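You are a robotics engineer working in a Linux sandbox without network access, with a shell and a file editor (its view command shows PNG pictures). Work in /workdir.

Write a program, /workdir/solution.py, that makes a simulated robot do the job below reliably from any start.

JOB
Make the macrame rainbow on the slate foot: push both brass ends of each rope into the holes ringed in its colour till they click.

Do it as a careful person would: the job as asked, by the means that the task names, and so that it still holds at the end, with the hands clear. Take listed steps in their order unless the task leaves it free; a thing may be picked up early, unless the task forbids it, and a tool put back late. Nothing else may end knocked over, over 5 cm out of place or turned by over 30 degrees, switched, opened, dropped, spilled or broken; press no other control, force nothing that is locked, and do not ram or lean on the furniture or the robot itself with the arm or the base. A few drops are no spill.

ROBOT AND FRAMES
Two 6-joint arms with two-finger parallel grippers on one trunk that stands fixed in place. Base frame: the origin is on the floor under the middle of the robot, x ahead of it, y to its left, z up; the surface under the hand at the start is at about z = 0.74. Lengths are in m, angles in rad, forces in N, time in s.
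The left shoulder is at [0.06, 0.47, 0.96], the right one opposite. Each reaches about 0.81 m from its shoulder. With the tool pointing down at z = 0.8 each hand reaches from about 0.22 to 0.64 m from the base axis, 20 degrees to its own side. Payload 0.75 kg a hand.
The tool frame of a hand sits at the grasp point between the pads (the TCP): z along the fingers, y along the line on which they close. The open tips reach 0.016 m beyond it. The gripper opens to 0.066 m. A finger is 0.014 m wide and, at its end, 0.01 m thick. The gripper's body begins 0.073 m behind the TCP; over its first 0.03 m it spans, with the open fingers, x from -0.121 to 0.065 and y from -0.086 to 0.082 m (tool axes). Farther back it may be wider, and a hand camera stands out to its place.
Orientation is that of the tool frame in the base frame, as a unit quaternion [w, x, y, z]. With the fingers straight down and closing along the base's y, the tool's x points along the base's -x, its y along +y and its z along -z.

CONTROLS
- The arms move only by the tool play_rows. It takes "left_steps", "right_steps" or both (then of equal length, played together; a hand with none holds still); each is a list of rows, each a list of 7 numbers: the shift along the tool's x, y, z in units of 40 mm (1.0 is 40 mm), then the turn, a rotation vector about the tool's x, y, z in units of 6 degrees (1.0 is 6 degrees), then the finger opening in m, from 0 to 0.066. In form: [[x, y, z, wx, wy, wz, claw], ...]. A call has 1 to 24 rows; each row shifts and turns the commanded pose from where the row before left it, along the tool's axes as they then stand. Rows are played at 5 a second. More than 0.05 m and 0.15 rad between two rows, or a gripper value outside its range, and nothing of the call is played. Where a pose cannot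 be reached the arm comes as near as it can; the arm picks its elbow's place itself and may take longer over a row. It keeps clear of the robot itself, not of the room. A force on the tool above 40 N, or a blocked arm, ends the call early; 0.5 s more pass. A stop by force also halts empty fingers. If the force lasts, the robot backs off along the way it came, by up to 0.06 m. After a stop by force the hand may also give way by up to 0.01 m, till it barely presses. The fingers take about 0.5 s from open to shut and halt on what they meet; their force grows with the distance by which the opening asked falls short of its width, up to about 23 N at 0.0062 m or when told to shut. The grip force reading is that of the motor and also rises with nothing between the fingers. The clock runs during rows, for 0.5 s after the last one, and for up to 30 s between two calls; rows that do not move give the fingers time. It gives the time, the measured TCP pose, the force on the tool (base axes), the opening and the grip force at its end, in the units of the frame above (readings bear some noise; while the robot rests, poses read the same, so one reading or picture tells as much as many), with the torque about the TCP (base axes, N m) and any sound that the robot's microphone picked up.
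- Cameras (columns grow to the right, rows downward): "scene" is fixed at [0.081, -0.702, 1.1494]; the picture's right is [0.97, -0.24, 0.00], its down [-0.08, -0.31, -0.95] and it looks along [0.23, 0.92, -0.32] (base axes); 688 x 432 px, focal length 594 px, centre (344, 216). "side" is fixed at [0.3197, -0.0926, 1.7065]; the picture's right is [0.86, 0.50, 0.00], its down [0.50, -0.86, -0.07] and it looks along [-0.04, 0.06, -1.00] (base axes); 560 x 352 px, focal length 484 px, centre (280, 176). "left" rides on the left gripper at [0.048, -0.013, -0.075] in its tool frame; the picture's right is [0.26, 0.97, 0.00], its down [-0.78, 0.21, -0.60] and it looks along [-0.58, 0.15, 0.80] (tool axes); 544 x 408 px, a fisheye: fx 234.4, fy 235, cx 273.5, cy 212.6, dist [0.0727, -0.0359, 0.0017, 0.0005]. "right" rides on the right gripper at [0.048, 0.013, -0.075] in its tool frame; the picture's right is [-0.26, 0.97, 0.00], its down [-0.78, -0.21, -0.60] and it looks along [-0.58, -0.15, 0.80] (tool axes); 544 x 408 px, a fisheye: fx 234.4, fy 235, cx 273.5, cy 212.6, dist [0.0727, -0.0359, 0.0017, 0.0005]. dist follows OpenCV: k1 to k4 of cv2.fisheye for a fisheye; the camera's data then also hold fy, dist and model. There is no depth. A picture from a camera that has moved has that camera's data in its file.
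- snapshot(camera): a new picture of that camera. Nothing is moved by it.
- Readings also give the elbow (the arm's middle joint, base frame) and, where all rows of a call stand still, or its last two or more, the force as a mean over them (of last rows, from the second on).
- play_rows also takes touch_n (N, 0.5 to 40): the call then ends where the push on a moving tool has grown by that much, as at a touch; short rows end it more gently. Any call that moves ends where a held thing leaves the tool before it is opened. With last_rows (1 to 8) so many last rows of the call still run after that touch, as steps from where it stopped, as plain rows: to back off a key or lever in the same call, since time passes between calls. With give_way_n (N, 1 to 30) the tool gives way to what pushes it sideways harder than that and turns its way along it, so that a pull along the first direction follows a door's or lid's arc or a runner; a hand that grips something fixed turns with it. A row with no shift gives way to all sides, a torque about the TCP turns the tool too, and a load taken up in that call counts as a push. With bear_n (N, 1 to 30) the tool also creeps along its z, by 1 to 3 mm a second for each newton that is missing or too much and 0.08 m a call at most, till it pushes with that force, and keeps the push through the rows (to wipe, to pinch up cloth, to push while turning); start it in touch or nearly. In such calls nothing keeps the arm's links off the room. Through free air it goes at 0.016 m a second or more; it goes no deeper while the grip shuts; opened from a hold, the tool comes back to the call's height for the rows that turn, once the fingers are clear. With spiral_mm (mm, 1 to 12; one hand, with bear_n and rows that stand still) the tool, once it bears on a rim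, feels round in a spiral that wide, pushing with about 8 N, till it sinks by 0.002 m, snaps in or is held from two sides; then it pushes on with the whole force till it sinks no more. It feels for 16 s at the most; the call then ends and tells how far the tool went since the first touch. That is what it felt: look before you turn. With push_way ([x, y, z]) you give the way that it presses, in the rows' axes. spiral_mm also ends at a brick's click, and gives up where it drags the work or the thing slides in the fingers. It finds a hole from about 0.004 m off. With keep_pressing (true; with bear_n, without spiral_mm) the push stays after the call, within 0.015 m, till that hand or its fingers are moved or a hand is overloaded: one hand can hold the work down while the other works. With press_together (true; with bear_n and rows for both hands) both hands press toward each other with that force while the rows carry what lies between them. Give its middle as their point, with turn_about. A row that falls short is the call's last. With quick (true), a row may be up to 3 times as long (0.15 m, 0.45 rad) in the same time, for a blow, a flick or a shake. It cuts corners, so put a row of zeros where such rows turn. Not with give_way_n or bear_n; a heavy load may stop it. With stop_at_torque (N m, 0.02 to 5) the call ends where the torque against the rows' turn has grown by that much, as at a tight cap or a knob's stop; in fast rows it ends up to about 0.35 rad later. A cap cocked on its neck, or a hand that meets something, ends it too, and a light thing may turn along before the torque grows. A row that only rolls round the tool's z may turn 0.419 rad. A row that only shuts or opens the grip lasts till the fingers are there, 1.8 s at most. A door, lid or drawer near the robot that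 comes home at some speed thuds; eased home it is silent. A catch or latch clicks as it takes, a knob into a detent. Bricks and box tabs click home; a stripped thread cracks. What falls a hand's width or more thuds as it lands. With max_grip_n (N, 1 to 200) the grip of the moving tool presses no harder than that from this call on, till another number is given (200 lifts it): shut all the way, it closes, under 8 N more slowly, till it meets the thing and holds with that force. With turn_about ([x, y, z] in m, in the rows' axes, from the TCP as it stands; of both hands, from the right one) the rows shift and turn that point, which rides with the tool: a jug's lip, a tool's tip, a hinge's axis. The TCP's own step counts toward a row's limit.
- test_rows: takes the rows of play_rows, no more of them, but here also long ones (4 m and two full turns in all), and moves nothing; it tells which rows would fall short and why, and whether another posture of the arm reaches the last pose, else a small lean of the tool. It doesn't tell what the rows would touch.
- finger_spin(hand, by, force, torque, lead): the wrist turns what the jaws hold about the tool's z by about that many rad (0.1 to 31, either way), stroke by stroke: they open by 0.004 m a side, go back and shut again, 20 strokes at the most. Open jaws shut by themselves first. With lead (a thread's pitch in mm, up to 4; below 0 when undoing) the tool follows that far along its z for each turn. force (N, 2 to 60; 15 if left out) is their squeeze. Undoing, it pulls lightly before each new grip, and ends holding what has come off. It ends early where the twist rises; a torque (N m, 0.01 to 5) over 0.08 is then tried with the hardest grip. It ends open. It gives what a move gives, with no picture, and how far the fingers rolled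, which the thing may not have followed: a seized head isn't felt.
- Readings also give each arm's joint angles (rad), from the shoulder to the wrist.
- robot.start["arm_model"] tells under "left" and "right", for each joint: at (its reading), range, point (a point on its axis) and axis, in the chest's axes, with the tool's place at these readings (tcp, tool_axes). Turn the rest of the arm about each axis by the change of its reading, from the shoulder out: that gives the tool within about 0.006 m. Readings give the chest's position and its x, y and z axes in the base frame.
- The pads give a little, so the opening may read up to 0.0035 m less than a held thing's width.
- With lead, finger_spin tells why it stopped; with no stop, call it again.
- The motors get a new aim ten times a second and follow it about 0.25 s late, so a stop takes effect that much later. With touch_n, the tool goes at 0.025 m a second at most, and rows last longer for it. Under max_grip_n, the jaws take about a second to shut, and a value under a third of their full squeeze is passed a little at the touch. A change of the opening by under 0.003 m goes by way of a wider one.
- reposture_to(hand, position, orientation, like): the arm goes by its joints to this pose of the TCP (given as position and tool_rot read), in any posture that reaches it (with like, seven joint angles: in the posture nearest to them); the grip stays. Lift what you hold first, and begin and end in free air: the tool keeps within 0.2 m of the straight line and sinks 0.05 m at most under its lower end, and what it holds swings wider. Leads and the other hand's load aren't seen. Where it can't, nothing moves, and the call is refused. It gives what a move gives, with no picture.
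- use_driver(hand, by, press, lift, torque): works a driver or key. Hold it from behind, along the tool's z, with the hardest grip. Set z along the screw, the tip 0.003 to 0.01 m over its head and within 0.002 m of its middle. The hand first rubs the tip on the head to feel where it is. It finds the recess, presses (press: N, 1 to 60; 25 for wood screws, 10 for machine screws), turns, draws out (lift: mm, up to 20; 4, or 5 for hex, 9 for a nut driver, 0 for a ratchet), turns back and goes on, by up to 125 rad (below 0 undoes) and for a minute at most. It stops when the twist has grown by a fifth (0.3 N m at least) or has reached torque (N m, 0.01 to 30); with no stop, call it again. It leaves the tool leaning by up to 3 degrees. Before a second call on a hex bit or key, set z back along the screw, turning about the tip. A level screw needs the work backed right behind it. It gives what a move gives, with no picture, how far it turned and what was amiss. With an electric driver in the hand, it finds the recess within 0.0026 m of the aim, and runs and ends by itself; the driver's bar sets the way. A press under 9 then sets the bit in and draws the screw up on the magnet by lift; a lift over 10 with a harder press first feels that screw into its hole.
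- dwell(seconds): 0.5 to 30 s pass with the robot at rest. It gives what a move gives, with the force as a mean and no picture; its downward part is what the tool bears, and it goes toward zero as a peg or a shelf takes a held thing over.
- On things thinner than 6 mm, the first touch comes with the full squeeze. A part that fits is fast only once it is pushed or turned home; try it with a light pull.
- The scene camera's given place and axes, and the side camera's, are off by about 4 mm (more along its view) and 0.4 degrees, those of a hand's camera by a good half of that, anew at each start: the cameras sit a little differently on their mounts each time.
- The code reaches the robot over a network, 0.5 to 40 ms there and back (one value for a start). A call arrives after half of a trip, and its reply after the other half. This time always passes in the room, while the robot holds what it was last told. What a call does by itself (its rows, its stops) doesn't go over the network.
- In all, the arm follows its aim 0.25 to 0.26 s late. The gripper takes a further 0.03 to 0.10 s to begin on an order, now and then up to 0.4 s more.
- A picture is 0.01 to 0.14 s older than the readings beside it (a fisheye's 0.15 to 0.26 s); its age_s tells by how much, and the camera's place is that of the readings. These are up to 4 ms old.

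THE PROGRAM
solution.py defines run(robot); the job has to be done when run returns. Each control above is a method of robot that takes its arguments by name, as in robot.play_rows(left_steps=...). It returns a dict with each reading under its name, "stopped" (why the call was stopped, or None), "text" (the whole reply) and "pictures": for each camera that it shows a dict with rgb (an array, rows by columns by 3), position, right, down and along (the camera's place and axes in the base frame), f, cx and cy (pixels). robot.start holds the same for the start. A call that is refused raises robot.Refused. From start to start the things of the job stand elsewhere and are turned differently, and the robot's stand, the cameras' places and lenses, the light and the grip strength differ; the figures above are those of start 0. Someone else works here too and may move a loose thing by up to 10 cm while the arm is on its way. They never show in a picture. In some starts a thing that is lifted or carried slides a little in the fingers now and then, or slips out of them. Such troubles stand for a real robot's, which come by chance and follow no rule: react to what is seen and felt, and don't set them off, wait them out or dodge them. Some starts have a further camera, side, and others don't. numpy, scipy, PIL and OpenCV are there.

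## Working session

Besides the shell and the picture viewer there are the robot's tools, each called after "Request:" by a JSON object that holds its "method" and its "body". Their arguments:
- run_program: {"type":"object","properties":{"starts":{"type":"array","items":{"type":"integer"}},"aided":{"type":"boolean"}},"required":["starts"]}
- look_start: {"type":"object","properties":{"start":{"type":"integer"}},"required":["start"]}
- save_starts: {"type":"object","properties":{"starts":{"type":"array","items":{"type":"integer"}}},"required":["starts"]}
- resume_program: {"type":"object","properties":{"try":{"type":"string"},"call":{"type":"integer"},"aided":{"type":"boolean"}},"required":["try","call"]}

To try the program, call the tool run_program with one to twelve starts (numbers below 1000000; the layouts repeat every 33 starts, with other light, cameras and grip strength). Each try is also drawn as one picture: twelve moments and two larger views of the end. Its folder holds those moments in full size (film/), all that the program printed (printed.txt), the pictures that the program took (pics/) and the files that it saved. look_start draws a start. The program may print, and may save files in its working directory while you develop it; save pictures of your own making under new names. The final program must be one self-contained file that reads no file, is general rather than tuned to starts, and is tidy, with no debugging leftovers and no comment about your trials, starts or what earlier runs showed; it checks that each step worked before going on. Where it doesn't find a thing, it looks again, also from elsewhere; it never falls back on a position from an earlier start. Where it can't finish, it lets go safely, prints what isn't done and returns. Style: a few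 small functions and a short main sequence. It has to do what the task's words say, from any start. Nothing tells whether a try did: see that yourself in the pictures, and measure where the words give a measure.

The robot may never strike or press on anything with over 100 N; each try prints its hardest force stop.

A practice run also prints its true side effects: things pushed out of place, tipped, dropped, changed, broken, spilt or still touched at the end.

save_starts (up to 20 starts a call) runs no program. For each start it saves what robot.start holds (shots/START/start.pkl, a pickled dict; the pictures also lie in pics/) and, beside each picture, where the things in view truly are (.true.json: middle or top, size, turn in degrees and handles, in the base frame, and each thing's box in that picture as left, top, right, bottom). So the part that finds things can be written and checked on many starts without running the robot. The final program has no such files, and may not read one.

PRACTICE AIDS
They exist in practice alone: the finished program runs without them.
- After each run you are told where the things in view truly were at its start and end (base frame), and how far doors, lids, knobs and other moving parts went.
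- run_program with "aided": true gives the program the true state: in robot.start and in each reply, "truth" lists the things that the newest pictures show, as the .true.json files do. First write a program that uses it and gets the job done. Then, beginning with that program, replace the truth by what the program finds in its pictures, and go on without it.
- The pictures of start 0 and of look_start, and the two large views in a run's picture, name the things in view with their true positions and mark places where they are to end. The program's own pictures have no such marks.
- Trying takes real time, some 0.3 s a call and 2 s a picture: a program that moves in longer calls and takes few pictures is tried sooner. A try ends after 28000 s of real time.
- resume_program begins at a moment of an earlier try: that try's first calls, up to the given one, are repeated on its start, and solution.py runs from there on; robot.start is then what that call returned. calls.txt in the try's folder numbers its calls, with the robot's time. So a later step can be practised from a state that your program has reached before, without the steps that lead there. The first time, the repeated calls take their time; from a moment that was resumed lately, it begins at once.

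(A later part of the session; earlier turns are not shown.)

```bash
cd /workdir; cat src/p3.py
```

```text
# ---------------------------------------------------------------- keeping clear

def box_points(low, high):
    return grid(*(np.linspace(a, b, int((b - a) / 0.016) + 2) for a, b in zip(low, high)))


# The gripper's rail, camera, bracket and wrist motor, in the tool frame.
HAND_BODY = np.vstack([box_points(*box) for box in (
    ((-0.038, -0.08, -0.108), (0.028, 0.08, -0.073)), ((0.042, 0.002, -0.1), (0.065, 0.024, -0.08)),
    ((-0.121, -0.025, -0.135), (-0.06, 0.025, -0.09)), ((-0.04, -0.04, -0.23), (0.04, 0.04, -0.13)))])
# The card leans back on a stand. Its frame lies in the centre of the printed arches, with x level and backwards.
CARD_SLOPE, CARD_NORMAL = np.array([0.483, 0, 0.876]), np.array([-0.876, 0, 0.483])
CARD_BULK, CARD_HALF = np.array([0.0235, 0, 0.0205]), np.array([0.049, 0.1, 0.0635])
SIGHT_LINE = unit(np.array([-0.12, -0.12, 1]))


def box_distance(points, half):
    beyond = abs(points) - half
    return np.linalg.norm(np.maximum(beyond, 0), axis=1) + np.minimum(beyond.max(1), 0)


def hand_points(opening):
    return np.vstack([finger_points(opening, -1), finger_points(opening, 1), HAND_BODY])


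def find_card(views):
    """The pose of the card, found by its print of three arches over a dark bar; or None."""
    angles = np.linspace(0, np.pi, 9)[:, None]
    arch = np.cos(angles) * Y + np.sin(angles) * CARD_SLOPE
    marks = {"red": 0.0615 * arch, "yellow": 0.0427 * arch, "blue": 0.024 * arch, "white": 0.052 * arch,
             "slate": 0.08 * np.cos(angles) * Y - 0.0335 * CARD_SLOPE}
    places = grid(np.arange(0.2, 0.68, 0.003), np.arange(-0.45, 0.45, 0.003), [TABLE + 0.043])
    places = places[sum(view.shows("white", places) * view.shows("slate", places + marks["slate"][4])
                        for view in views) > 0.3]
    best = (0.3, None)
    for yaw in np.radians(np.arange(-60, 61, 4)) if len(places) else ():
        axes = turn(Z * yaw)
        match = sum(np.mean([view.shows(material, places[:, None] + points @ axes.T).mean(1)
                             for material, points in marks.items()], 0) ** 2 for view in views)
        if match.max() > best[0]:
            best = (match.max(), pose(places[match.argmax()], axes))
    return best[1]


def find_ropes(views):
    """The places over the table that most views show as rope or brass, by colour; brass counts as yellow."""
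    def solid_ones(cells):
        votes = np.zeros((len(cells), 4), np.float32)
        for view in views:
            pixels = view.pixels(cells)
            votes += np.column_stack([sample(view.like[material], pixels) for material in (*HOLE_OFFSET, "anything")])
            keep = votes[:, 3] - votes[:, :3].sum(1) < 1.5
            cells, votes = cells[keep], votes[keep]
        return np.c_[cells, votes[:, :3].argmax(1)][votes[:, :3].sum(1) > np.maximum(0.72 * votes[:, 3], 1.5)]

    heights = TABLE + np.arange(0.006, 0.17, 0.005)
    solid = in_parts(solid_ones, grid(np.arange(0.14, 0.66, 0.004), np.arange(-0.5, 0.22, 0.004), heights), 30000)
    return {colour: flattened(solid[solid[:, 3] == k, :3]) for k, colour in enumerate(HOLE_OFFSET)}


def flattened(cells):
    """Views from above make a lying rope look tall; drop the places just over it."""
    height = cells[:, 2] - TABLE
    lying = cKDTree(np.vstack([cells[height < 0.008, :2], np.zeros(2)]))
    return cells[(height < 0.013) | (height > 0.06) | (lying.query(cells[:, :2])[0] > 0.013)]


def lies_across(views, colour, other, cells):
    """Whether another rope shows in the gaps of the rope that lies in these places."""
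    xs, ys = (np.arange(low - 0.06, high + 0.06, 0.002) for low, high in zip(cells.min(0)[:2], cells.max(0)[:2]))
    plane = grid(xs, ys, [TABLE + 0.009]).reshape(len(xs), len(ys), 3)
    disc, areas = cv2.getStructuringElement(cv2.MORPH_ELLIPSE, (15, 15)), []
    for view in views:
        bridged = cv2.erode(cv2.morphologyEx(view.shows(colour, plane), cv2.MORPH_CLOSE, disc), np.ones((2, 2)))
        areas.append(np.sum((bridged > 0.5) & (view.shows(other, plane) > 0.5)))
    return np.median(areas) > 12


def follow_rope(plug, ends, ropes):
    """The likeliest of many paths along a lying rope, from this plug to the other end if that was seen.

    At a cost, the path may pass unseen under another rope or under the platform.
    """
    trees = [cKDTree(np.vstack([*cells, [plug.centre] * 5])[:, :2]) for cells in ([ropes[plug.colour]], ropes.values())]
    paths, ways, costs = plug.centre[None, None, :2], np.arctan2(-plug.axis[1:2], -plug.axis[:1]), np.zeros(1)
    turns = np.linspace(-0.9, 0.9, 13)
    for _ in np.arange(0.02, ROPE_LENGTH[plug.colour], 0.01):
        ways, paths = (ways[:, None] + turns).ravel(), np.repeat(paths, len(turns), 0)
        places = paths[:, -1] + 0.01 * np.c_[np.cos(ways), np.sin(ways)]
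        off_own, off_any = ((tree.query(places, 5)[0].mean(1) / 0.005) ** 2 for tree in trees)
        unseen = np.where(places[:, 0] < PLATFORM_EDGE + 0.015, 1.5, 6.25)
        costs = (costs[:, None] + turns ** 2).ravel() + np.min([off_own, 1 + off_any, unseen], 0)
        order = np.argsort(costs)
        distinct = np.unique(np.c_[places / 0.004, ways / 0.25][order].round(), axis=0, return_index=True)[1]
        keep = order[np.sort(distinct)[:300]]
        paths, ways, costs = np.concatenate([paths, places[:, None]], 1)[keep], ways[keep], costs[keep]
    last = np.c_[paths[:, -1], np.full(len(paths), plug.centre[2])]
    for end in ends:
        costs += 9 * (plug.distance(last, 0.06) < end.distance(last, 0.06) - 0.005)
    return paths[costs.argmin()]


def gaps_within(path):
    """The distances between each point of a path and those well behind it."""
    return np.linalg.norm(path[:, None] - path, axis=2) + np.tri(len(path), k=7)


def bends_left(path, cells):
    """Whether a lying rope bends to the left along this path.

    Where its bend is hidden, the path runs on or back on itself; then the side on which the rest lies decides.
    """
    steps = np.diff(path, axis=0) @ (1, 1j)
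    bend = np.angle(steps[1:] / steps[:-1]).sum()
    if abs(bend) > 1.2 and np.mean(gaps_within(path).min(1) < 0.008) < 0.16:
        return bend > 0
    gaps, nearest = cKDTree(path[:2 * len(path) // 5]).query(cells[:, :2])
    leftward = ((cells[:, :2] - path[nearest]) @ (1, 1j) / steps[nearest]).imag
    return np.sign(leftward[(gaps > 0.012) & (gaps < 0.12)]).sum() > 0


def crosses_on_top(views, colour, path):
    """Whether a rope's first leg lies over its second. At a crossing the shading runs along the upper one."""
    gaps = gaps_within(path)
    legs = list(np.unravel_index(gaps.argmin(), gaps.shape))
    ways = np.c_[unit(np.gradient(path, axis=0)[legs]), [0, 0]]
    if gaps.min() > 0.007 or abs(np.cross(*ways)[2]) < 0.4:
        return False
    patch = np.r_[path[legs].mean(0), TABLE + 0.02] + grid(*[np.linspace(-0.007, 0.007, 8)] * 2, [0])
    roughness = np.zeros(2)
    for view in views[-3:]:  # the closest ones
        brightness = channels(view.picture)[0]
        ahead, behind = (sample(brightness, view.pixels(patch + step * ways[:, None])) for step in (0.002, -0.002))
        roughness += abs(ahead - behind) @ view.shows(colour, patch)
    return roughness[0] < 0.75 * roughness[1]


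def lower_ends(views, ends, ropes):
    """The ends of a lying rope, less one whose leg lies on top where the rope crosses itself."""
    return [end for end in ends if not crosses_on_top(views, end.colour, follow_rope(end, ends, ropes))] or ends


class Room:
    """What the hand has to keep clear of: table, platform, foot, card and the plugs already seated.

    `unsure` is the hole, if any, where a plug may have been left short of its click, `regrips` counts the fresh
    holds taken there, and `unclicked` holds the holes given up on. `tried` holds the tool poses of the grasps
    tried since the last plug went home.
    """

    def __init__(self, calibration):
        self.calibration, self.card, self.unsure, self.tried = calibration, None, None, []
        self.seated, self.unclicked, self.regrips = {colour: set() for colour in HOLE_OFFSET}, set(), 0

    def mark_seated(self, colour, side, clicked=True):
        self.seated[colour].add(side)
        self.unclicked = self.unclicked - {(colour, side)} if clicked else self.unclicked | {(colour, side)}
        self.unsure, self.tried = None, []

    def hole(self, colour, side):
        return to_world(self.calibration.foot(), side * HOLE_OFFSET[colour] * Y)

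    def distances(self, points):
        """Distances of points from the table and from each of the other things."""
        on_foot = to_local(self.calibration.foot(), points)
        gaps = [points[:, 2] - TABLE, box_distance(on_foot + FOOT_HALF[2] * Z, FOOT_HALF),
                box_distance(points - PLATFORM, PLATFORM_HALF)]
        if self.card is not None:
            on_card = to_local(self.card, points)
            gaps.append(np.maximum(box_distance(on_card - CARD_BULK, CARD_HALF), on_card @ CARD_NORMAL) - 0.008)
        for colour, sides in self.seated.items():
            for side in sides:
                x, y, z = (on_foot - side * HOLE_OFFSET[colour] * Y).T
                gaps.append(np.hypot(np.hypot(x, y), np.maximum(z - 0.035, 0)) - FERRULE_RADIUS)
        return np.array(gaps)

    def gaps(self, points):
        """Distances of points from the table, and from the nearest other thing."""
        distances = self.distances(points)
        return distances[0], distances[1:].min(0)

    def on_open_table(self, cells, height):
        return cells[(cells[:, 2] < TABLE + height) & (self.gaps(cells)[1] > 0.005)]

    def lying_part(self, cells):
        """The largest connected part of a rope's places that lies on the open table, if there is one."""
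        cells = self.on_open_table(cells, 0.024)
        if len(cells) < 20:
            return cells[:0]
        tree = cKDTree(cells)
        labels = connected_components(tree.sparse_distance_matrix(tree, 0.009, output_type="coo_matrix"))[1]
        return cells[labels == np.bincount(labels).argmax()]

    def clearance(self, tools, opening):
        points = hand_points(opening)
        return min(np.min(self.gaps(to_world(tool, points))) for tool in tools)

    def from_arches(self, points, ends=1):
        """How far points stay out of the space that the arches take up, once so many ends are seated."""
        if sum(map(len, self.seated.values())) + bool(self.unsure) < ends:
            return 1
        return box_distance(to_local(self.calibration.foot(), points), np.array([0.02, 0.1, 0.14])).min()

    def behind_arch(self, tool):
        """Whether the fingers come from behind a finished arch, which they would catch on their way to the front."""
        tips, roots = to_local(self.calibration.foot(), to_world(tool, np.outer([0, -0.07], Z)))
        return len(max(self.seated.values(), key=len)) == 2 and abs(tips[1]) < FOOT_HALF[1] and roots[0] > -0.01

    def leeway(self, tool, opening, give=0):
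        """The hand's distances from each thing and from the arches, which may give so far."""
        points = to_world(tool, hand_points(opening))
        return np.r_[self.distances(points).min(1), self.from_arches(points) + give]

    def repetition(self, tool):
        """How much a grasp resembles those already tried, about 1 for each that is the same."""
        return sum(np.exp(-np.sum((twist_between(tool, tried) / np.repeat([0.015, 0.5], 3)) ** 2))
                   for tried in self.tried)


# ---------------------------------------------------------------- the arm

class Trouble(Exception):
    """A step did not work; the hand lets go and the plug is tried afresh."""


def quaternion(tool):
    return np.roll(Rotation.from_matrix(tool[:3, :3]).as_quat(), 1).tolist()


def shifted(tool, shift):
    return pose(tool[:3, 3] + shift, tool[:3, :3])


def rows_between(start, end, opening, step=0.02):
    """Rows for play_rows that lead straight from one commanded pose to another."""
    shift, rotation = np.split(twist_between(start, end), 2)
    count = int(max(np.linalg.norm(shift) / step, np.linalg.norm(rotation) / 0.1)) + 1
    return [[*(shift @ turn(rotation * k / count) / count / 0.04), *(np.degrees(rotation) / count / 6), opening]
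            for k in range(count)]


def strides(start, end, longest):
    return np.linspace(start, end, int(np.abs(end - start).max() / longest) + 2)[1:]


def joint_stops(start, end, longest=1.2):
    """Strides between two postures. None ends with the wrist straight, where the posture would be ambiguous."""
    stops = strides(start, end, longest)
    stops[:, 4] = np.copysign(np.maximum(abs(stops[:, 4]), 0.12), stops[:, 4])
    return stops


def park_left_hand(robot):
    w, *xyz = robot.start["left_tool_rot"]
    start = pose(robot.start["left_position"], Rotation.from_quat([*xyz, w]).as_matrix())
    rows = rows_between(start, pose((0.3, 0.45, 1.1), start[:3, :3]), WIDE_OPEN, 0.035)
    robot.play_rows(left_steps=np.array(rows).tolist())


class Arm:
    """The right arm. Poses are true ones; commands and readings pass through the calibration.

    Each joint trails its command by its sag, and by its friction in the way it last moved.
    """
    FRICTION = np.array([4, 11, 7.5, 3, 3, 4.5]) / 1000
    NEAR_ENOUGH = np.array([0.7, 0.8, 1, 2, 2, 4]) / 1000

    def __init__(self, robot):
        self.robot, self.opening, self.clicked = robot, WIDE_OPEN, False
        self.read(robot.start)
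        picture = robot.start["pictures"]["right"]
        axes = Rotation.from_matrix(np.column_stack([picture[way] for way in ("right", "down", "along")]))
        self.calibration = Calibration(np.linalg.solve(forward(self.q), pose(picture["position"], axes.as_matrix())))
        self.room, self.gains = Room(self.calibration), colour_gains(picture, self.calibration.mount)
        self.command, self.sag, self.strain, self.friction = self.q, np.zeros(6), np.zeros(6), self.FRICTION

    def read(self, reply):
        """Take in a reply. The position is read more finely than the joints, so it refines them."""
        q = np.delete(reply["right_joint angles"], 2)
        jacobian = slopes(lambda at: forward(at)[:3, 3], q)
        self.q = q + np.linalg.pinv(jacobian) @ (reply["right_position"] - forward(q)[:3, 3])
        self.width = reply["right_opening"]
        self.clicked |= "snap" in str(reply.get("heard"))
        return reply

    @property
    def tool(self):
        return self.calibration.hand(self.q)

    @property
    def wrist(self):
        return 1 if self.q[4] > 0 else -1

    def joints(self, tool):
        q = self.calibration.joints_for(tool, self.wrist)
        if q is None:
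            raise Trouble("out of reach")
        return q

    def look(self):
        picture = self.robot.snapshot(camera="right")["pictures"]["right"]
        picture = {**picture, "rgb": cv2.transform(np.ascontiguousarray(picture["rgb"]), np.diag(self.gains))}
        self.calibration.moved_to(self.q)
        view = View(picture, self.tool, self.calibration.seat(), max(self.width, 0))
        if self.width > WIDE_OPEN - 0.001 and not self.calibration.seat_known():
            self.calibration.sight_fingers(view)
        self.calibration.track_foot(view)
        return view

    def aim(self, q):
        self.strain = np.clip(self.strain + (q - self.command) / self.friction, -1, 1)
        self.command = q

    def play(self, stops=(), still=2, step=0.02, **options):
        """Lead the command straight through these joint angles, then rest."""
        rows = []
        for q in stops:
            rows += rows_between(forward(self.command), forward(q), self.opening, step)
            self.aim(q)
        rows += [[0, 0, 0, 0, 0, 0, self.opening]] * still
        for first in range(0, len(rows), 24):
            reply = self.robot.play_rows(right_steps=np.array(rows[first:first + 24], float).tolist(), **options)
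            if self.read(reply)["stopped"] or "out of reach" in reply["text"]:
                self.relax()
                raise Trouble("the arm fell short: " + (reply["stopped"] or "out of reach"))

    def set_joints(self, q):
        tool = forward(q)
        reply = self.robot.reposture_to(hand="right", position=tool[:3, 3].tolist(), orientation=quaternion(tool),
                                        like=np.insert(q, 2, 0).tolist())
        self.aim(q)
        return self.read(reply)

    def relax(self):
        """Put the command where the arm is, which takes all load off the hand."""
        self.set_joints(self.q + self.sag)
        self.strain = np.zeros(6)

    def follow(self, path):
        """Pass through these joint angles in free air; by rows where a move by the joints is refused."""
        for goal in path:
            goal = goal + self.sag + np.sign(goal - self.q) * self.friction
            for q in joint_stops(self.command, goal):
                try:
                    stopped = self.set_joints(q)["stopped"]
                except self.robot.Refused:
                    stopped = self.play(strides(self.command, q, 0.07), step=0.04)
                if stopped or np.abs(self.q - q).max() > 0.3:
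                    self.relax()
                    raise Trouble("the arm fell short: " + (stopped or "it took another posture"))
        self.play(still=1)
        self.sag = self.command - self.q - self.strain * self.friction

    def grip(self, opening):
        self.opening = opening
        self.play(still=3)

    def glide(self, tool, step=0.02):
        """Move straight to a pose. Joints that turn back are first led across their friction."""
        miss = self.joints(tool) - self.q
        moving = abs(miss) > self.NEAR_ENOUGH
        taut = self.command + moving * (np.sign(miss) - self.strain) * self.friction
        self.play([taut, taut + moving * miss], step=step)

    def settle(self, tool, tolerance=0.0006):
        """Close in on a pose in free air, learning the friction from the joints that turn back."""
        for attempt in range(7):
            before = self.strain
            self.glide(tool, 0.008)
            if attempt:
                short = (self.joints(tool) - self.q) * (self.strain - before) / 2
                self.friction = np.clip(self.friction + 0.3 * short, 0.5 * self.FRICTION, 1.7 * self.FRICTION)
            if np.linalg.norm(self.tool[:3, 3] - tool[:3, 3]) < tolerance:
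                return

    def route(self, tool, wrist, least_height=0):
        """The postures on the way to a pose: direct if the way is clear, else up, over and down; or None."""
        goal = self.calibration.joints_for(tool, wrist) if wrist else None
        if goal is None:
            return None
        for room, give in ((0.027, 0), (0.012, 0), (0.012, 0.02), (0.006, 0.02)):
            for inward, height in grid([0, 0.06, 0.12], np.maximum([0, 0.95, 1.0, 1.06], least_height)):
                up, over = self.raised(self.q, height, inward), self.raised(goal, height, max(inward - 0.06, 0))
                stops = [self.q, up, over, goal]
                if all(q is not None for q in stops) and self.path_is_clear(stops, room, give):
                    return [q for q, after in zip(stops[1:], stops[2:])
                            if min(np.abs(q - after).max(), np.abs(q - self.q).max()) > 0.02] + [goal]
        return None

    def swing(self, tool, wrist, least_height=0):
        route = self.route(tool, wrist, least_height)
        if route is None:
            raise Trouble("no clear way for the hand")
        self.follow(route)

    def raised(self, q, height, inward=0):
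        """This posture lifted to a height, drawn towards the shoulder and tilted as far as reach needs; or None."""
        tool = self.calibration.hand(q)
        lift, way = max(height - tool[2, 3], 0) * Z, unit((SHOULDER - tool[:3, 3]) * (1, 1, 0))
        for distance in np.arange(inward, 0.2, 0.02):
            goal = shifted(tool, lift + distance * way)
            lifted = self.calibration.joints_for(goal, np.sign(q[4]))
            if lifted is None or not within_limits(lifted) or np.abs(lifted - q).max() > 1.5:
                lifted = self.calibration.bring(q, np.zeros(3), goal[:3, 3])
            if lifted is not None:
                return lifted
        return None

    def rise(self, height):
        q = self.raised(self.q, height)
        if q is None:
            raise Trouble("out of reach")
        self.follow([q])

    def path_is_clear(self, stops, room, give):
        for first, second in zip(stops, stops[1:]):
            way = [first, *joint_stops(first, second)]
            way = np.vstack([first, *(strides(*pair, 0.06) for pair in zip(way, way[1:]))])
            gaps = np.array([self.room.leeway(self.calibration.hand(q), self.width, give) for q in way])
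            if np.any(gaps < np.minimum(gaps[[0, -1]].min(0), room) - 0.002):
                return False
        return True

    def choose_wrist(self, tools, wrists=(1, -1)):
        """The wrist's bend that reaches all these poses well, preferably the present one; or None."""
        options = []
        for wrist in wrists:
            path = [self.calibration.joints_for(tool, wrist) for tool in tools]
            reached = all(q is not None and abs(q[4]) > 0.25 and within_limits(q) for q in path)
            if reached and np.ptp(path, axis=0).max() < 1.2:
                options.append((np.abs(path[0] - self.q).max() + 1.5 * (wrist != self.wrist) - 0.5 * wrist, wrist))
        return min(options)[1] if options else None

    def view_of(self, target, heading, tilt, distance):
        """Look at a place, leaning towards the shoulder as far as reach needs; None if the hand cannot get there."""
        for lean, back in grid(np.arange(0, 0.8, 0.1), [0, 0.05]):
            axes = turn(lean * unit(np.cross(target - SHOULDER, Z))) @ leaning(np.radians(heading), np.radians(tilt))
            tool = pose(target - axes @ (self.calibration.mount[:3, 3] + (distance + back) * SIGHT_LINE), axes)
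            wrist = self.choose_wrist([tool])
            if self.room.leeway(tool, self.opening).min() > 0.03 and (route := self.route(tool, wrist)):
                self.follow(route)
                return self.look()
        return None

    def views_of(self, target, sights):
        views = [self.view_of(np.asarray(target), *sight) for sight in sights]
        return [view for view in views if view]
```

```bash
cd /workdir; sed -n 268,345p src/p4.py
```

```text
    if plug:
        tool = shifted(tool, sidestep(arm.look(), plug, tool[:3, 1]))
        arm.settle(drawn_back(tool, 0.022), 0.001)
    with contextlib.suppress(Trouble):  # it may stop a little short
        arm.glide(tool, 0.006)
    arm.relax()
    if np.linalg.norm(arm.tool[:3, 3] - tool[:3, 3]) > 0.007:
        raise Trouble("something is in the fingers' way")
    arm.grip(0)
    if not (0.0125 < arm.width < 0.0165 if plug else 0.006 < arm.width):
        raise Trouble("the fingers closed on nothing, or on the wrong thing")


def drag_clear(arm, grasp, way):
    """Grip a rope, lead it through these poses of the hand and let go."""
    arm.room.tried.append(grasp.tool)
    arm.swing(drawn_back(grasp.tool), grasp.wrist)
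    close_on(arm, grasp.tool, grasp.opening)
    for tool in way:
        arm.glide(tool, 0.01)
    let_go(arm)


def pick_up(arm, grasp, views, fussy):
    """Look at the plug once more from close by and grip it. Returns it in the tool frame."""
    arm.room.tried.append(grasp.tool)
    arm.swing(drawn_back(grasp.tool), grasp.wrist)
    close = arm.look()
    plug = refine_plug(views + [close], grasp.plug, 0.002)
    if score_plug([close], plug) < 0.45 or np.linalg.norm(plug.centre - grasp.plug.centre) > 0.008:
        if fussy:
            raise Trouble("the plug is hidden, or not where it was seen")
        plug = grasp.plug
    tool = holding(plug, grasp.tool[:3, 1], grasp.plug.seen_from(grasp.tool))
    tool[2, 3] += max(TABLE + 0.0005 - to_world(tool, hand_points(grasp.opening))[:, 2].min(), 0)
    close_on(arm, tool, grasp.opening, plug)
    close = arm.look()
    held = check_hold(arm, plug.seen_from(arm.tool), close)
    behind = to_world(arm.tool, held.centre - np.outer(FERRULE_HALF + np.linspace(0.003, 0.012, 4), held.axis))
    shown = {colour: close.shows(colour, behind).mean() for colour in HOLE_OFFSET}
    if max(shown.values()) > shown[held.colour] + 0.3:
        raise Trouble("the plug belongs to another rope")
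    if fussy and held.centre[2] > FINGER_TIP + 0.001:
        raise Trouble("the grip is too shallow")
    return held


def check_hold(arm, held, view=None):
    """Measure the plug between the fingers anew, in this view or a fresh one."""
    view = view or arm.look()
    if arm.width < 0.0125:
        raise Trouble("the plug slipped out of the fingers")
    seen = measure_held(view, arm.calibration.seat(), held)
    if seen.score < 0.4:
        slid = measure_held(view, arm.calibration.seat(), held, (-0.02, -0.015, -0.01, 0.009))
        seen = slid if slid.score > 0.5 else seen
    return seen


def plan_landing(arm, hole, heading, held, side):
    """How to let a hanging rope down in front of its hole: the joint angles from above down to there."""
    offset, axes, options = HOLE_OFFSET[held.colour], arm.calibration.foot()[:3, :3], []
    for share, aside, wrist in grid([1, 0.8, 0.6, 0.4], np.arange(0, 0.1, 0.02), [1, -1]):
        front = hole - axes @ (share * (0.05 + offset), side * aside, 0)
        down = [over_hole(front, heading, held, height) for height in np.linspace(0.04 + 2 * offset, 0.02, 5)]
        way_in = strides(down[-1], over_hole(hole, heading, held, 0.008), 0.02)
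        path = [arm.calibration.joints_for(tool, wrist) for tool in down]
        if all(q is not None for q in path) and arm.choose_wrist([down[-1], way_in[-1]], [wrist]):
            tight = max(0.008 - arm.room.clearance([*down, *way_in[:-1]], HELD_OPENING), 0)
            travel = np.abs(np.diff([arm.q, *path], axis=0)).max(1) @ (0.3, 1, 1, 1, 1)
            options.append((30 * tight + 0.15 * (1 - share) + aside + 0.01 * travel, path))
    return min(options, key=lambda option: option[0])[1] if options else None


def carry_first(arm, held, side):
    """Bring a plug upright to its hole, low from the front, so that the other end trails in front of the foot."""
    for heading in headings(arm, arm.room.hole(held.colour, side), held):
        if path := plan_landing(arm, arm.room.hole(held.colour, side), heading, held, side):
```

```bash
cd /workdir; cat src/p2.py
```

```text
# ---------------------------------------------------------------- the plugs

class Plug:
    def __init__(self, centre, axis, colour=None, score=0):
        self.centre, self.axis, self.colour, self.score = centre, unit(axis), colour, score

    def seen_from(self, frame):
        return Plug(to_local(frame, self.centre), self.axis @ frame[:3, :3], self.colour, self.score)

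    def tip(self):
        return self.centre + PIN_TIP * self.axis

    def frame(self, sideways):
        x = unit(np.cross(sideways, self.axis))
        return pose(self.centre, np.column_stack([x, np.cross(self.axis, x), self.axis]))

    def distance(self, points, behind=FERRULE_HALF):
        """How far points lie from the plug's centre line."""
        along = np.clip((points - self.centre) @ self.axis, -behind, PIN_TIP)
        return np.linalg.norm(points - self.centre - along[:, None] * self.axis, axis=1)


# Test points on a plug's silhouette, in mm: place along the axis, place sideways, bulge of an end
# face seen obliquely, and the outward normal (along, sideways). Ferrule, shoulders, pin, tip.
SILHOUETTE = np.array([(t, s * 7.5, 0, 0, s) for t in (-10, 0, 10) for s in (-1, 1)]
                      + [(13, s * 5.8, 4.8, 1, 0) for s in (-1, 1)]
                      + [(23, s * 3, 0, 0, s) for s in (-1, 1)] + [(24, 0, 0, 1, 0)])


def match_plugs(view, colour, centres, axes, margin):
    """For guessed plugs: how well they fit, with a rope of this colour behind, and how much this view counts."""
    ray = unit(centres - view.pose[:3, 3])
    cosine = np.sum(axes * ray, 1)[:, None]
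    sine, along = np.sqrt(1 - cosine ** 2), unit(axes - cosine * ray)
    origin = view.pixels(centres)
    steps = np.stack([view.pixels(centres + 0.01 * way) - view.pixels(centres - 0.01 * way)
                      for way in (along, np.cross(ray, along))], 1) / 20

    def at(image, t, w):
        return sample(image, origin[:, None] + np.stack(np.broadcast_arrays(t, w), -1) @ steps)

    t, w, bulge, normal_t, normal_w = SILHOUETTE.T
    t = t * sine + bulge * abs(cosine) + 3 * (w == 0)
    inner, outer = (at(view.goldness, t + m * normal_t, w + m * normal_w) for m in (-margin - 0.5, margin))
    edges = np.clip((inner - outer) / (0.5 * (inner - view.wood_level) + 0.1), 0.03, 1)
    pin = np.prod(edges[:, 8:], 1) ** (1 / 3)
    body = at(view.like["yellow"], np.array([-9, -9, 0, 0, 9, 9]) * sine, np.tile([-4, 4], 3)).mean(1)
    fit = np.sqrt(pin * body) * (0.5 * edges[:, :6].mean(1) + 0.25 * edges[:, 6:8].mean(1) + 0.25 * pin)
    behind = -13 * sine - 7.5 * abs(cosine) - np.array([1, 1, 4, 4]) - margin
    rope = at(view.like[colour], behind, np.tile([-2.5, 2.5], 2)).mean(1)
    nearness = 0.2 / np.linalg.norm(centres - view.pose[:3, 3], axis=1)
    return fit, rope, (nearness * sine[:, 0] * at(view.like["anything"], t, w).mean(1) ** 2) ** 2


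def score_plugs(views, colour, centres, axes, margin):
    """The views' joint vote on guessed plugs, with a slight preference for those that lie on the table."""
    fits, ropes, counts = np.swapaxes([match_plugs(view, colour, centres, axes, margin) for view in views], 0, 1)
    fit, rope = (np.sum(values * counts, 0) / (counts.sum(0) + 0.1) for values in (fits, ropes))
    lowest = centres[:, 2] - np.maximum(FERRULE_RADIUS * np.hypot(*axes.T[:2]) + FERRULE_HALF * abs(axes[:, 2]),
                                        -PIN_TIP * axes[:, 2])
    lying = np.exp(-((lowest - TABLE) / 0.003) ** 2 - (axes[:, 2] / 0.1) ** 2)
    return (fit * np.minimum(0.5 + 0.5 * rope, 2 * rope) * (1 + 0.06 * lying)
            - 30 * np.maximum(TABLE - 0.001 - lowest, 0))


def score_plug(views, plug):
    return score_plugs(views, plug.colour, plug.centre[None], plug.axis[None], 1.5)[0]


def refine_plug(views, plug, spread=0.003):
    """Improve a guess by drawing ever tighter clouds of guesses round the best ones."""
    random = np.random.default_rng(0)
    cloud = np.r_[plug.centre, plug.axis] + random.normal(size=(400, 6)) * np.repeat([spread, 0.15], 3)
    for margin in (2.5, 2.5, 2, 2, 1.5, 1.5, 1.5, 1.5):
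        cloud[:, 3:] = unit(cloud[:, 3:])
        best = cloud[np.argsort(-score_plugs(views, plug.colour, cloud[:, :3], cloud[:, 3:], margin))[:40]]
        cloud = random.multivariate_normal(best.mean(0), 1.5 * np.cov(best.T), 400)
    plug = Plug(best[:, :3].mean(0), best[:, 3:].mean(0), plug.colour)
    plug.score = score_plug(views, plug)
    return plug


def sidestep(view, plug, sideways):
    """How far to one side of its expected place a close view shows a plug."""
    steps = grid(np.linspace(-0.004, 0.004, 17), np.linspace(-0.003, 0.003, 7))
    centres = plug.centre + steps @ [sideways, plug.axis]
    scores = score_plugs([view], plug.colour, centres, np.tile(plug.axis, (len(steps), 1)), 1)
    return sideways * steps[scores > scores.max() - 0.06, 0].mean() * (scores.max() > 0.45)


def golden_places(views):
    """The places over the table that most views show as brass or yellow rope."""
    blurred = [cv2.blur(view.like["yellow"], (5, 5)) for view in views]

    def golden_ones(cells):
        golden = seen = 0
        for view, image in zip(views, blurred):
            pixels = view.pixels(cells)
            golden, seen = golden + sample(image, pixels), seen + sample(view.like["anything"], pixels)
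        return cells[(golden > 1.2) & (golden > 0.55 * seen)]

    heights = TABLE + np.arange(0.0075, 0.13, 0.006)
    return in_parts(golden_ones, grid(np.arange(0.12, 0.68, 0.004), np.arange(-0.55, 0.25, 0.004), heights), 30000)


def guess_plugs(views, colour):
    """Many rough guesses: golden places with a short golden stub on one side and the rope on the other."""
    number = np.arange(200)
    rise, angle = (number + 0.5) / 140 - 1, number * np.pi * (3 - np.sqrt(5))
    ways = np.c_[np.sqrt(1 - rise ** 2) * np.cos(angle), np.sqrt(1 - rise ** 2) * np.sin(angle), rise]

    def hints(cells):
        hint = np.zeros((len(cells), len(ways)), np.float32)
        for view in views:
            body, pin, beyond = (view.shows("yellow", cells[:, None] + t * ways) for t in (-0.006, 0.019, 0.034))
            hint += body * pin * (1 - beyond) * view.shows(colour, cells[:, None] - 0.022 * ways)
        return hint

    places = golden_places(views)
    place, way = np.divmod(np.argsort(-in_parts(hints, places, 150), axis=None)[:30000], len(ways))
    return places[place], ways[way]


def find_plugs(views, colour, least=0.5):
    """The plugs of one rope whose bare pins these views show, the surest first."""
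    centres, axes = guess_plugs(views, colour)
    scores = score_plugs(views, colour, centres, axes, 3)
    plugs = []
    while len(scores) and scores.max() > 0.6 * least and len(plugs) < 12:
        best = scores.argmax()
        plugs.append(refine_plug(views, Plug(centres[best], axes[best], colour)))
        scores[(np.linalg.norm(centres - centres[best], axis=1) < 0.014) & (axes @ axes[best] > 0.5)] = 0
    found = []
    for plug in sorted(plugs, key=lambda p: -p.score):
        overlaps = any(np.linalg.norm(plug.centre - p.centre) < 0.014 or p.distance(plug.tip()[None])[0] < 0.008
                       for p in found)
        if plug.score > least and not overlaps:
            found.append(plug)
    return found


def plug_outline(plug):
    """The outline of a plug given in the camera's frame, seen from about its side."""
    side = unit(np.cross(plug.axis, plug.centre))
    near = np.cross(plug.axis, side)
    rows = []
    # Rims: place along the axis, radius, the end they face, and the angles at which they show.
    for t, radius, end, angles in ((PIN_TIP, 0.0018, 1, (-40, -15, 15, 40)),
                                   (FERRULE_HALF, 0.0068, 1, (-66, -56, -46, -38, 38, 46, 56, 66)),
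                                   (-FERRULE_HALF, 0.0068, -1, (-75, -66, 66, 75))):
        middle = plug.centre + t * plug.axis
        bulge = end * np.sign(plug.axis @ middle) * near
        rows += [[middle + radius * (np.cos(a) * bulge + np.sin(a) * side), np.cos(a) * side - np.sin(a) * bulge,
                  -end * plug.axis] for a in np.radians(angles)]
    for radius, span in ((FERRULE_RADIUS, (-0.0115, 0.0115, 20)), (PIN_RADIUS, (0.016, 0.024, 5))):
        rows += [[plug.centre + t * plug.axis + s * radius * side, plug.axis, -s * side]
                 for t, s in grid(np.linspace(*span), [-1, 1])]
    points, along, inward = np.swapaxes(rows, 0, 1)
    return np.array([points, points + 1e-4 * along, points + 1e-3 * inward])


def measure_held(view, seat, guess, slides=(0, -0.004, 0.004)):
    """The plug between the fingers, in the tool frame; its score is the share of its outline that fits."""
    def moved(x):
        return Plug(guess.centre * (1, 0, 1) + x[:3], turn((x[3], x[4], 0)) @ (guess.axis * (1, 0, 1)), guess.colour)

    materials = np.full(plug_outline(guess).shape[1], "brass")
    prior = np.diag(np.array([0.002, 0.00005, 0.002, 0.012, 0.12]) ** 2)
    options = []
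    for slide, pitch in grid(slides, [0, -0.14, 0.14]):
        start = np.r_[slide * guess.axis, 0, pitch]
        x, _, fits = fit_outline(view, lambda x: plug_outline(moved(start + x).seen_from(seat)), materials, prior, 8)
        options.append((fits.mean(), start + x))
    best = max(share for share, _ in options)
    plug = moved(np.median([x for share, x in options if share > best - 0.03], 0))
    plug.score = best
    return plug
```

```bash
cd /workdir; cat src/p1.py
```

```text
"""Plug the three ropes of a macrame rainbow into its slate foot, outermost first.

The right hand does the work, guided by its own camera. Every sight of the foot also
calibrates the arm, whose readings alone are too coarse for a 6 mm pin.
"""
import collections
import contextlib
import copy
import functools
import itertools

import cv2
import numpy as np
from scipy.sparse.csgraph import connected_components
from scipy.spatial import cKDTree
from scipy.spatial.transform import Rotation

# The work. The foot's frame lies in the middle of its top, with y along the row of holes.
TABLE, FOOT_TOP = 0.74, 0.772
FOOT_HALF = np.array([0.0375, 0.13, 0.016])
HOLE_OFFSET = {"red": 0.092, "yellow": 0.064, "blue": 0.036}
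ROPE_LENGTH = {"red": 0.37, "yellow": 0.3, "blue": 0.19}
RING_RADIUS = 0.012
# A plug is placed by the middle of its ferrule and the direction of its pin.
FERRULE_RADIUS, FERRULE_HALF, PIN_RADIUS, PIN_TIP = 0.0075, 0.013, 0.003, 0.027

# The right arm.
SHOULDER = np.array([0.06, -0.47, 0.96])
UPPER_ARM, FOREARM, HAND, ELBOW_BEND = 0.30594, 0.3, 0.1997, 0.1974
JOINT_LOW = np.array([-3.054, -1.815, 0.035, -3.054, -1.833, -3.054])
JOINT_HIGH = np.array([3.054, 1.222, 3.107, 3.054, 2.199, 3.054])
FINGER_TIP, WIDE_OPEN = 0.0165, 0.066
FINGER_COLOUR = np.array([47.3, 42.6, 38.8])
PLATFORM, PLATFORM_HALF = np.array([-0.1, 0, 0.807]), np.array([0.275, 0.8, 0.043])  # the arms stand on it
PLATFORM_EDGE = PLATFORM[0] + PLATFORM_HALF[0]
X, Y, Z = np.eye(3)


# ---------------------------------------------------------------- geometry

def unit(v):
    return v / (np.linalg.norm(v, axis=-1, keepdims=True) + 1e-12)


def pose(position=(0, 0, 0), axes=np.eye(3)):
    result = np.eye(4)
    result[:3, :3], result[:3, 3] = axes, position
    return result


def turn(vector):
    return cv2.Rodrigues(np.asarray(vector, float))[0]


def twist(six):
    return pose(six[:3], turn(six[3:]))


def twist_between(first, second):
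    step = np.linalg.solve(first, second)
    return np.r_[step[:3, 3], Rotation.from_matrix(step[:3, :3]).as_rotvec()]


def to_world(frame, points):
    return points @ frame[:3, :3].T + frame[:3, 3]


def to_local(frame, points):
    return (points - frame[:3, 3]) @ frame[:3, :3]


def leaning(heading, tilt):
    """Tool axes with the fingers tilted from straight down towards a heading, camera below."""
    return turn(Z * heading) @ turn(Y * (np.pi - tilt))


def grid(*ticks):
    return np.stack(np.meshgrid(*ticks, indexing="ij"), -1).reshape(-1, len(ticks))


def in_parts(function, rows, size):
    """Apply a function to so many rows at a time, which bounds the memory it needs."""
    return np.concatenate([function(part) for part in np.array_split(rows, len(rows) // size + 1)])


def slopes(function, at, step=1e-5):
    """The derivative of a function, with one last axis for its arguments."""
    base = function(at)
    return np.stack([(function(at + step * d) - base) / step for d in np.eye(len(at))], -1)


def forward(q):
    plane = turn(Z * q[0])
    forearm = plane @ turn(Y * (q[1] + q[2]))
    tool = forearm @ turn(Z * q[3]) @ turn(Y * q[4]) @ turn(Z * q[5])
    upper = plane @ turn(Y * (q[1] + ELBOW_BEND))
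    return pose(SHOULDER + upper[:, 2] * UPPER_ARM + forearm[:, 2] * FOREARM + tool[:, 2] * HAND, tool)


def within_limits(q, margin=0.08):
    return np.all((q > JOINT_LOW + margin) & (q < JOINT_HIGH - margin))


def inverse(tool, wrist=1):
    """Joint angles for a tool pose with the wrist bent one way (1) or the other (-1), or None."""
    reach = tool[:3, 3] - tool[:3, 2] * HAND - SHOULDER
    length = np.linalg.norm(reach)
    if not 0.15 < length < UPPER_ARM + FOREARM - 0.002:
        return None
    azimuth, pitch = np.arctan2(reach[1], reach[0]), np.arccos(reach[2] / length)
    upper = pitch - np.arccos((UPPER_ARM ** 2 + length ** 2 - FOREARM ** 2) / (2 * UPPER_ARM * length))
    fore = pitch + np.arccos((FOREARM ** 2 + length ** 2 - UPPER_ARM ** 2) / (2 * FOREARM * length))
    m = (turn(Z * azimuth) @ turn(Y * fore)).T @ tool[:3, :3]
    q = np.array([azimuth, upper - ELBOW_BEND, fore - upper + ELBOW_BEND,
                  np.arctan2(wrist * m[1, 2], wrist * m[0, 2]), wrist * np.arccos(np.clip(m[2, 2], -1, 1)),
                  np.arctan2(wrist * m[2, 1], -wrist * m[2, 0])])
    return q if within_limits(q, 0) else None


def finger_points(opening, side):
    """Points on one wedge-shaped finger, in the tool frame."""
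    back, across, out = grid(np.r_[0:0.03:0.005, 0.03:0.091:0.012], [0, 0.5, 1], [0, 1]).T
    top = np.interp(back, [0, 0.055, 0.066], [0.008, 0.018, 0.029])
    bottom = np.interp(back, [0, 0.07], [-0.002, -0.029])
    thickness = np.where(out, np.interp(back, [0, 0.017, 0.06], [0.002, 0.01, 0.028]), 0.1 * back)
    return np.c_[bottom + across * (top - bottom), side * (opening / 2 + thickness), FINGER_TIP - back]


# ---------------------------------------------------------------- pictures

def above(values, level, softness):
    return 0.5 + 0.5 * np.tanh((values - level) / (2 * softness))


def sample(image, pixels):
    """An image's values at pixel positions of any shape; zero outside."""
    flat = np.nan_to_num(pixels.reshape(-1, 2)).astype(np.float32)
    rows = np.resize(flat, (len(flat) // 1000 + 1, 1000, 2))
    return cv2.remap(image, rows, None, cv2.INTER_LINEAR).ravel()[:len(flat)].reshape(pixels.shape[:-1])


def channels(picture):
    return cv2.split(cv2.GaussianBlur(picture["rgb"].astype(np.float32), (0, 0), 0.6))


class View:
    """A picture of the hand camera, with its pose and how much each pixel looks like each material."""

    def __init__(self, picture, tool, seat, opening):
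        self.picture, self.pose = picture, tool @ seat
        r, g, b = channels(picture)
        clear = cv2.circle(np.zeros_like(r), (round(picture["cx"]), round(picture["cy"])), 258, 1, -1)
        for side in (-1, 1):
            finger = self.project(to_local(seat, finger_points(opening, side)))
            cv2.fillConvexPoly(clear, cv2.convexHull(finger.round().astype(np.int32)), 0)
        corners = PLATFORM + PLATFORM_HALF * ((1, 1, 1), (1, -1, 1), (-1, -1, 1), (-1, 1, 1))
        rim = np.vstack(np.linspace(corners, np.roll(corners, -1, 0), 60, axis=1))
        if self.pose[2, 3] > corners[0, 2] + 0.02:
            cv2.fillPoly(clear, [self.pixels(rim).round().astype(np.int32)], 0)
        warm, golden = np.log((r + 6) / (g + 6)), np.log((g + 6) / (b + 6))
        red = above(warm - np.maximum(golden - 0.3, 0), 0.45, 0.06)
        self.wood_level = float(np.median(np.r_[golden[(clear > 0) & (golden > 0.18) & (golden < 0.5)], 0.35]))
        gold = np.clip(golden, self.wood_level, 0.9) * (1 - red) + self.wood_level * red
        narrow, wide = (cv2.morphologyEx(gold, cv2.MORPH_CLOSE, np.ones((size, size))) for size in (3, 9))
        glint = above(cv2.morphologyEx(g, cv2.MORPH_TOPHAT, np.ones((11, 11))), 55, 8) * above(golden, 0.14, 0.02)
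        self.goldness = narrow + glint * (wide - narrow)  # a pale glint counts as golden as the brass beside it
        self.grey = above(-golden, -0.2, 0.05) * above(-abs(warm), -0.25, 0.04)
        looks = {"red": red, "yellow": above(self.goldness, self.wood_level + 0.2, 0.04),
                 "blue": above(-warm, 0.2, 0.05), "slate": above(-golden, -0.12, 0.05) * above(-g, -135, 10),
                 "white": self.grey * above(g, 135, 10), "wood": above(golden, 0.2, 0.04) * above(g, 55, 8)}
        self.like = {"anything": clear, **{material: clear * look for material, look in looks.items()}}

    def project(self, points):
        """Pixels of points given in the camera's frame."""
        lens, off_axis = self.picture, np.hypot(points[..., 0], points[..., 1]) + 1e-9
        angle = np.minimum(np.arctan2(off_axis, points[..., 2]), 1.5)
        scale = angle * np.polyval([*lens["dist"][::-1], 1], angle * angle) / off_axis
        return points[..., :2] * scale[..., None] * (lens["f"], lens["fy"]) + (lens["cx"] + 0.4, lens["cy"] + 0.4)

    def pixels(self, points):
        return self.project(to_local(self.pose, points))

    def shows(self, material, points):
        return sample(self.like[material], self.pixels(points))


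def colour_gains(picture, seat):
    """Factors for red, green and blue that give the open fingers, and so all things, their usual colour."""
    fingers = picture["rgb"][View(picture, np.eye(4), seat, WIDE_OPEN).like["anything"] == 0]
    return FINGER_COLOUR / fingers[(fingers[:, 1] > 15) & (fingers[:, 1] < 90)].mean(0)


@functools.lru_cache(maxsize=1)
def edge_images(view):
    """For each kind of edge: what lies inside, what lies outside, and what drops across it."""
    r, g, b = channels(view.picture)
    like, gold, dark = view.like, above(view.goldness, view.wood_level + 0.2, 0.04), above(-r, -95, 10)
    return {"red": (like["red"], view.grey, r - g), "blue": (like["blue"], view.grey, b - r),
            "yellow": (like["yellow"], view.grey, (r + g) / 2 - b), "slate": (like["slate"], like["wood"], -r),
            "brass": (gold, 1 - gold, -b), "finger": (dark, 1 - dark, -r)}


def find_edges(view, pixels, normals, materials, width):
    """How far out along each normal the edge of its material lies, and whether there is one."""
    steps = np.arange(-width - 2, width + 2.1, 0.5)
    lines = pixels[:, None] + normals[:, None] * steps[:, None]
    offsets, found = np.zeros(len(pixels)), np.zeros(len(pixels), bool)
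    for material in set(materials):
        mine = materials == material
        inside, outside, level = (sample(image, lines[mine]) for image in edge_images(view)[material])
        agrees = inside[:, :-8] * outside[:, 8:]
        drop = np.maximum(level[:, 3:-5] - level[:, 5:-3], 0)
        best = (agrees * drop * np.exp(-0.5 * (steps[4:-4] / width) ** 2))[:, 1:-1].argmax(1) + 1
        row = np.arange(len(best))
        before, peak, after = drop[row, best - 1], drop[row, best], drop[row, best + 1]
        between = np.clip(0.5 * (before - after) / np.minimum(before - 2 * peak + after, -1e-3), -1, 1)
        offsets[mine] = steps[4:-4][best] + 0.5 * between
        found[mine] = (agrees[row, best] > 0.35) & (peak > 4)
    return offsets, found


def fit_outline(view, outline, materials, prior, widest):
    """Fit a model to the picture's edges, searching ever more narrowly.

    outline(x) gives three rows of points in the camera's frame: on the model's outline, a
    little along it, and a little inside it. Returns x, its covariance and which points fit.
    """
    x, information = np.zeros(len(prior)), np.linalg.inv(prior)
    for width in [w for w in (30, 20, 12, 8, 5) if w <= widest] + [3, 2]:
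        pixels, along, inside = view.project(outline(x))
        normals = unit((along - pixels)[:, ::-1] * (1, -1))
        normals *= np.sign(((pixels - inside) * normals).sum(1))[:, None]
        offsets, found = find_edges(view, pixels, normals, materials, width)
        jacobian = slopes(lambda at: (view.project(outline(at)[0]) * normals).sum(1), x)
        start, spread = x, max(0.5, width / 4)
        for _ in range(5):
            miss = jacobian @ (x - start) - offsets
            weights = found / (spread ** 2 + miss ** 2) / 4
            covariance = np.linalg.inv(jacobian.T @ (jacobian * weights[:, None]) + information)
            x = x - covariance @ (jacobian.T @ (weights * miss) + information @ x)
    return x, covariance, found & (abs(miss) < 1)


# ---------------------------------------------------------------- the foot

def foot_outline(eye):
    """The rings and the foot's silhouette as seen from a place, both in the foot's frame."""
    rows, materials = [], []
    for colour, offset in HOLE_OFFSET.items():
        for side, angle in grid([-1, 1], np.arange(20) * np.pi / 10):
            out = np.array([np.cos(angle), np.sin(angle), 0])
            rows.append([side * offset * Y + RING_RADIUS * out + 0.0004 * Z, np.cross(out, Z), -out])
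            materials.append(colour)
    eye, bevelled = eye + FOOT_HALF[2] * Z, FOOT_HALF - (0.0002, 0, 0.001)
    for axis in range(3):
        for signs in grid([-1, 1], [-1, 1]):
            corner = np.insert(signs, axis, 0)
            if np.sum(eye * corner > FOOT_HALF) == 1:
                for t in np.arange(0.006 - FOOT_HALF[axis], FOOT_HALF[axis] - 0.004, 0.008):
                    direction = np.eye(3)[axis]
                    rows.append([corner * bevelled + t * direction - FOOT_HALF[2] * Z, direction, -corner])
                    materials.append("slate")
    points, along, inward = np.swapaxes(rows, 0, 1)
    return np.array([points, points + 1e-4 * along, points + 1e-3 * inward]), np.array(materials)


def fingertip_outline():
    """The outline of the wide-open fingertips as the hand camera sees it, in the tool frame."""
    corners = np.array([(11, 9.9, 0.2), (8.2, 0.4, 17), (-1.9, 0.2, 16.2), (-8.4, 2, -0.9)]) / 1000 + Y * WIDE_OPEN / 2
    rows = []
    for path in (corners, corners * (1, -1, 1)):
        for start, end in zip(path, path[1:]):
            for t in np.linspace(0.2, 0.8, 7):
                point = start + t * (end - start)
                rows.append([point, point + 0.01 * (end - start), point + 0.05 * (path.mean(0) - point)])
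    return np.swapaxes(rows, 0, 1)


def search_foot(view):
    """Where the row of rings best matches the picture: (x, y, yaw) and the match, 0 to 1."""
    xs, ys = np.arange(0.25, 0.72, 0.003), np.arange(-0.5, 0.3, 0.003)
    plane = grid(xs, ys, [FOOT_TOP]).reshape(len(xs), len(ys), 3)
    seen = {m: cv2.blur(view.shows(m, plane), (5, 5)) for m in (*HOLE_OFFSET, "slate")}
    marks = [(c, 0, s * d) for c, d in HOLE_OFFSET.items() for s in (-1, 1)]
    marks += [("slate", x, y) for x, y in grid([-0.025, 0.025], [-0.1, 0, 0.1])] + [("slate", 0, 0)]
    best = (None, 0)
    for yaw in np.radians(np.arange(-90, 90, 3)):
        rings, slate = 0, 0
        for material, x, y in marks:
            shift = (turn(Z * yaw) @ (x, y, 0))[:2] / 0.003
            moved = np.roll(seen[material], -shift.round().astype(int), (0, 1))
            rings, slate = (rings, slate + moved / 7) if material == "slate" else (rings + moved / 6, slate)
        match = rings * slate
        i, j = np.unravel_index(match.argmax(), match.shape)
        if match[i, j] > best[1]:
            best = (np.array([xs[i], ys[j], yaw]), match[i, j])
    return best


class Calibration:
    """A Kalman filter over the joint offsets, the camera's seat, the hand's passing error and the foot."""
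    JOINTS, SEAT, PASSING, FOOT = slice(0, 6), slice(6, 12), slice(12, 18), slice(18, 21)
    PASSING_SPREAD = np.repeat([0.0012, 0.006], 3)

    def __init__(self, mount):
        self.mount, self.x, self.q = mount, np.zeros(21), np.zeros(6)
        self.cov = np.diag(np.r_[[0.03] * 6, [0.0023] * 3, [0.003] * 3, self.PASSING_SPREAD, [1] * 3] ** 2)

    def hand(self, q, x=None):
        x = self.x if x is None else x
        return forward(q + x[self.JOINTS]) @ twist(x[self.PASSING])

    def seat(self, x=None):
        return self.mount @ twist((self.x if x is None else x)[self.SEAT])

    def foot(self, x=None):
        place = (self.x if x is None else x)[self.FOOT]
        return pose((*place[:2], FOOT_TOP), turn(Z * place[2]))

    def joints_for(self, tool, wrist):
        q = inverse(tool @ np.linalg.inv(twist(self.x[self.PASSING])), wrist)
        return None if q is None else q - self.x[self.JOINTS]

    def bring(self, q, point, place):
        """These joints with shoulder and elbow moved so that a point of the hand comes to a place, or None."""
        def miss(at):
            return to_world(self.hand(at), point) - place

        q = np.clip(q, JOINT_LOW + 0.1, JOINT_HIGH - 0.1)
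        for _ in range(5):
            q = q - np.r_[np.linalg.solve(slopes(miss, q)[:, :3], miss(q)), 0, 0, 0]
        return q if np.linalg.norm(miss(q)) < 0.002 and within_limits(q) and q[2] > ELBOW_BEND + 0.2 else None

    def seat_known(self):
        return np.trace(self.cov[6:9, 6:9]) < 0.0012 ** 2

    def foot_known(self):
        return self.cov[18, 18] < 0.5

    def moved_to(self, q):
        """The passing error is forgotten as the arm moves."""
        keep = np.ones(21)
        keep[self.PASSING] = np.exp(-0.05 - np.linalg.norm(q - self.q))
        self.x, self.cov, self.q = self.x * keep, self.cov * np.outer(keep, keep), q
        self.cov[self.PASSING, self.PASSING] += np.diag((1 - keep[self.PASSING] ** 2) * self.PASSING_SPREAD ** 2)

    def doubt_foot(self, distance):
        self.cov[self.FOOT, self.FOOT] += np.diag(np.array([distance, distance, 6 * distance]) ** 2)

    def place_foot(self, place):
        self.x[self.FOOT] = place
        self.cov[self.FOOT, :] = self.cov[:, self.FOOT] = 0
        self.doubt_foot(0.03)

    def learn(self, view, camera, points, materials, slack):
        """Update from the outline of a thing, camera(x) being the camera's pose in that thing's frame."""
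        expected = camera(self.x)
        jacobian = slopes(lambda x: twist_between(expected, camera(x)), self.x)
        prior = jacobian @ self.cov @ jacobian.T
        widest = 8 + 300 * np.sqrt(np.trace(prior[:3, :3])) / np.linalg.norm(expected[:3, 3])
        shift, posterior, fits = fit_outline(
            view, lambda x: to_local(expected @ twist(x), points), materials, prior, widest)
        if fits.sum() >= 25 and np.sum(fits & (materials != "slate")) >= 10:
            gain = self.cov @ jacobian.T @ np.linalg.inv(prior)
            for _ in range(2):
                self.x = self.x + gain @ twist_between(camera(self.x), expected @ twist(shift))
            self.cov = self.cov - (1 - slack) * gain @ (prior - posterior) @ gain.T
        view.pose = self.hand(self.q) @ self.seat()
        return fits

    def sight_fingers(self, view):
        points = fingertip_outline()
        self.learn(view, self.seat, points, np.full(points.shape[1], "finger"), 0.02)

    def sight_foot(self, view):
        """Returns how many of the 120 points on the six rings fit the picture."""
        def camera(x):
            return np.linalg.solve(self.foot(x), self.hand(self.q, x) @ self.seat(x))

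        return self.learn(view, camera, *foot_outline(camera(self.x)[:3, 3]), 0)[:120].sum()

    def track_foot(self, view):
        """Sight the foot, and search the whole picture for it if few of its rings are where they were."""
        fitting = self.sight_foot(view) if self.foot_known() else 0
        place, match = search_foot(view) if fitting < 45 else (None, 0)
        if match > 0.15:
            afresh = copy.deepcopy(self)
            afresh.place_foot(place)
            if afresh.sight_foot(view) > max(fitting + 20, 45):
                self.x, self.cov = afresh.x, afresh.cov
        view.pose = self.hand(self.q) @ self.seat()
```

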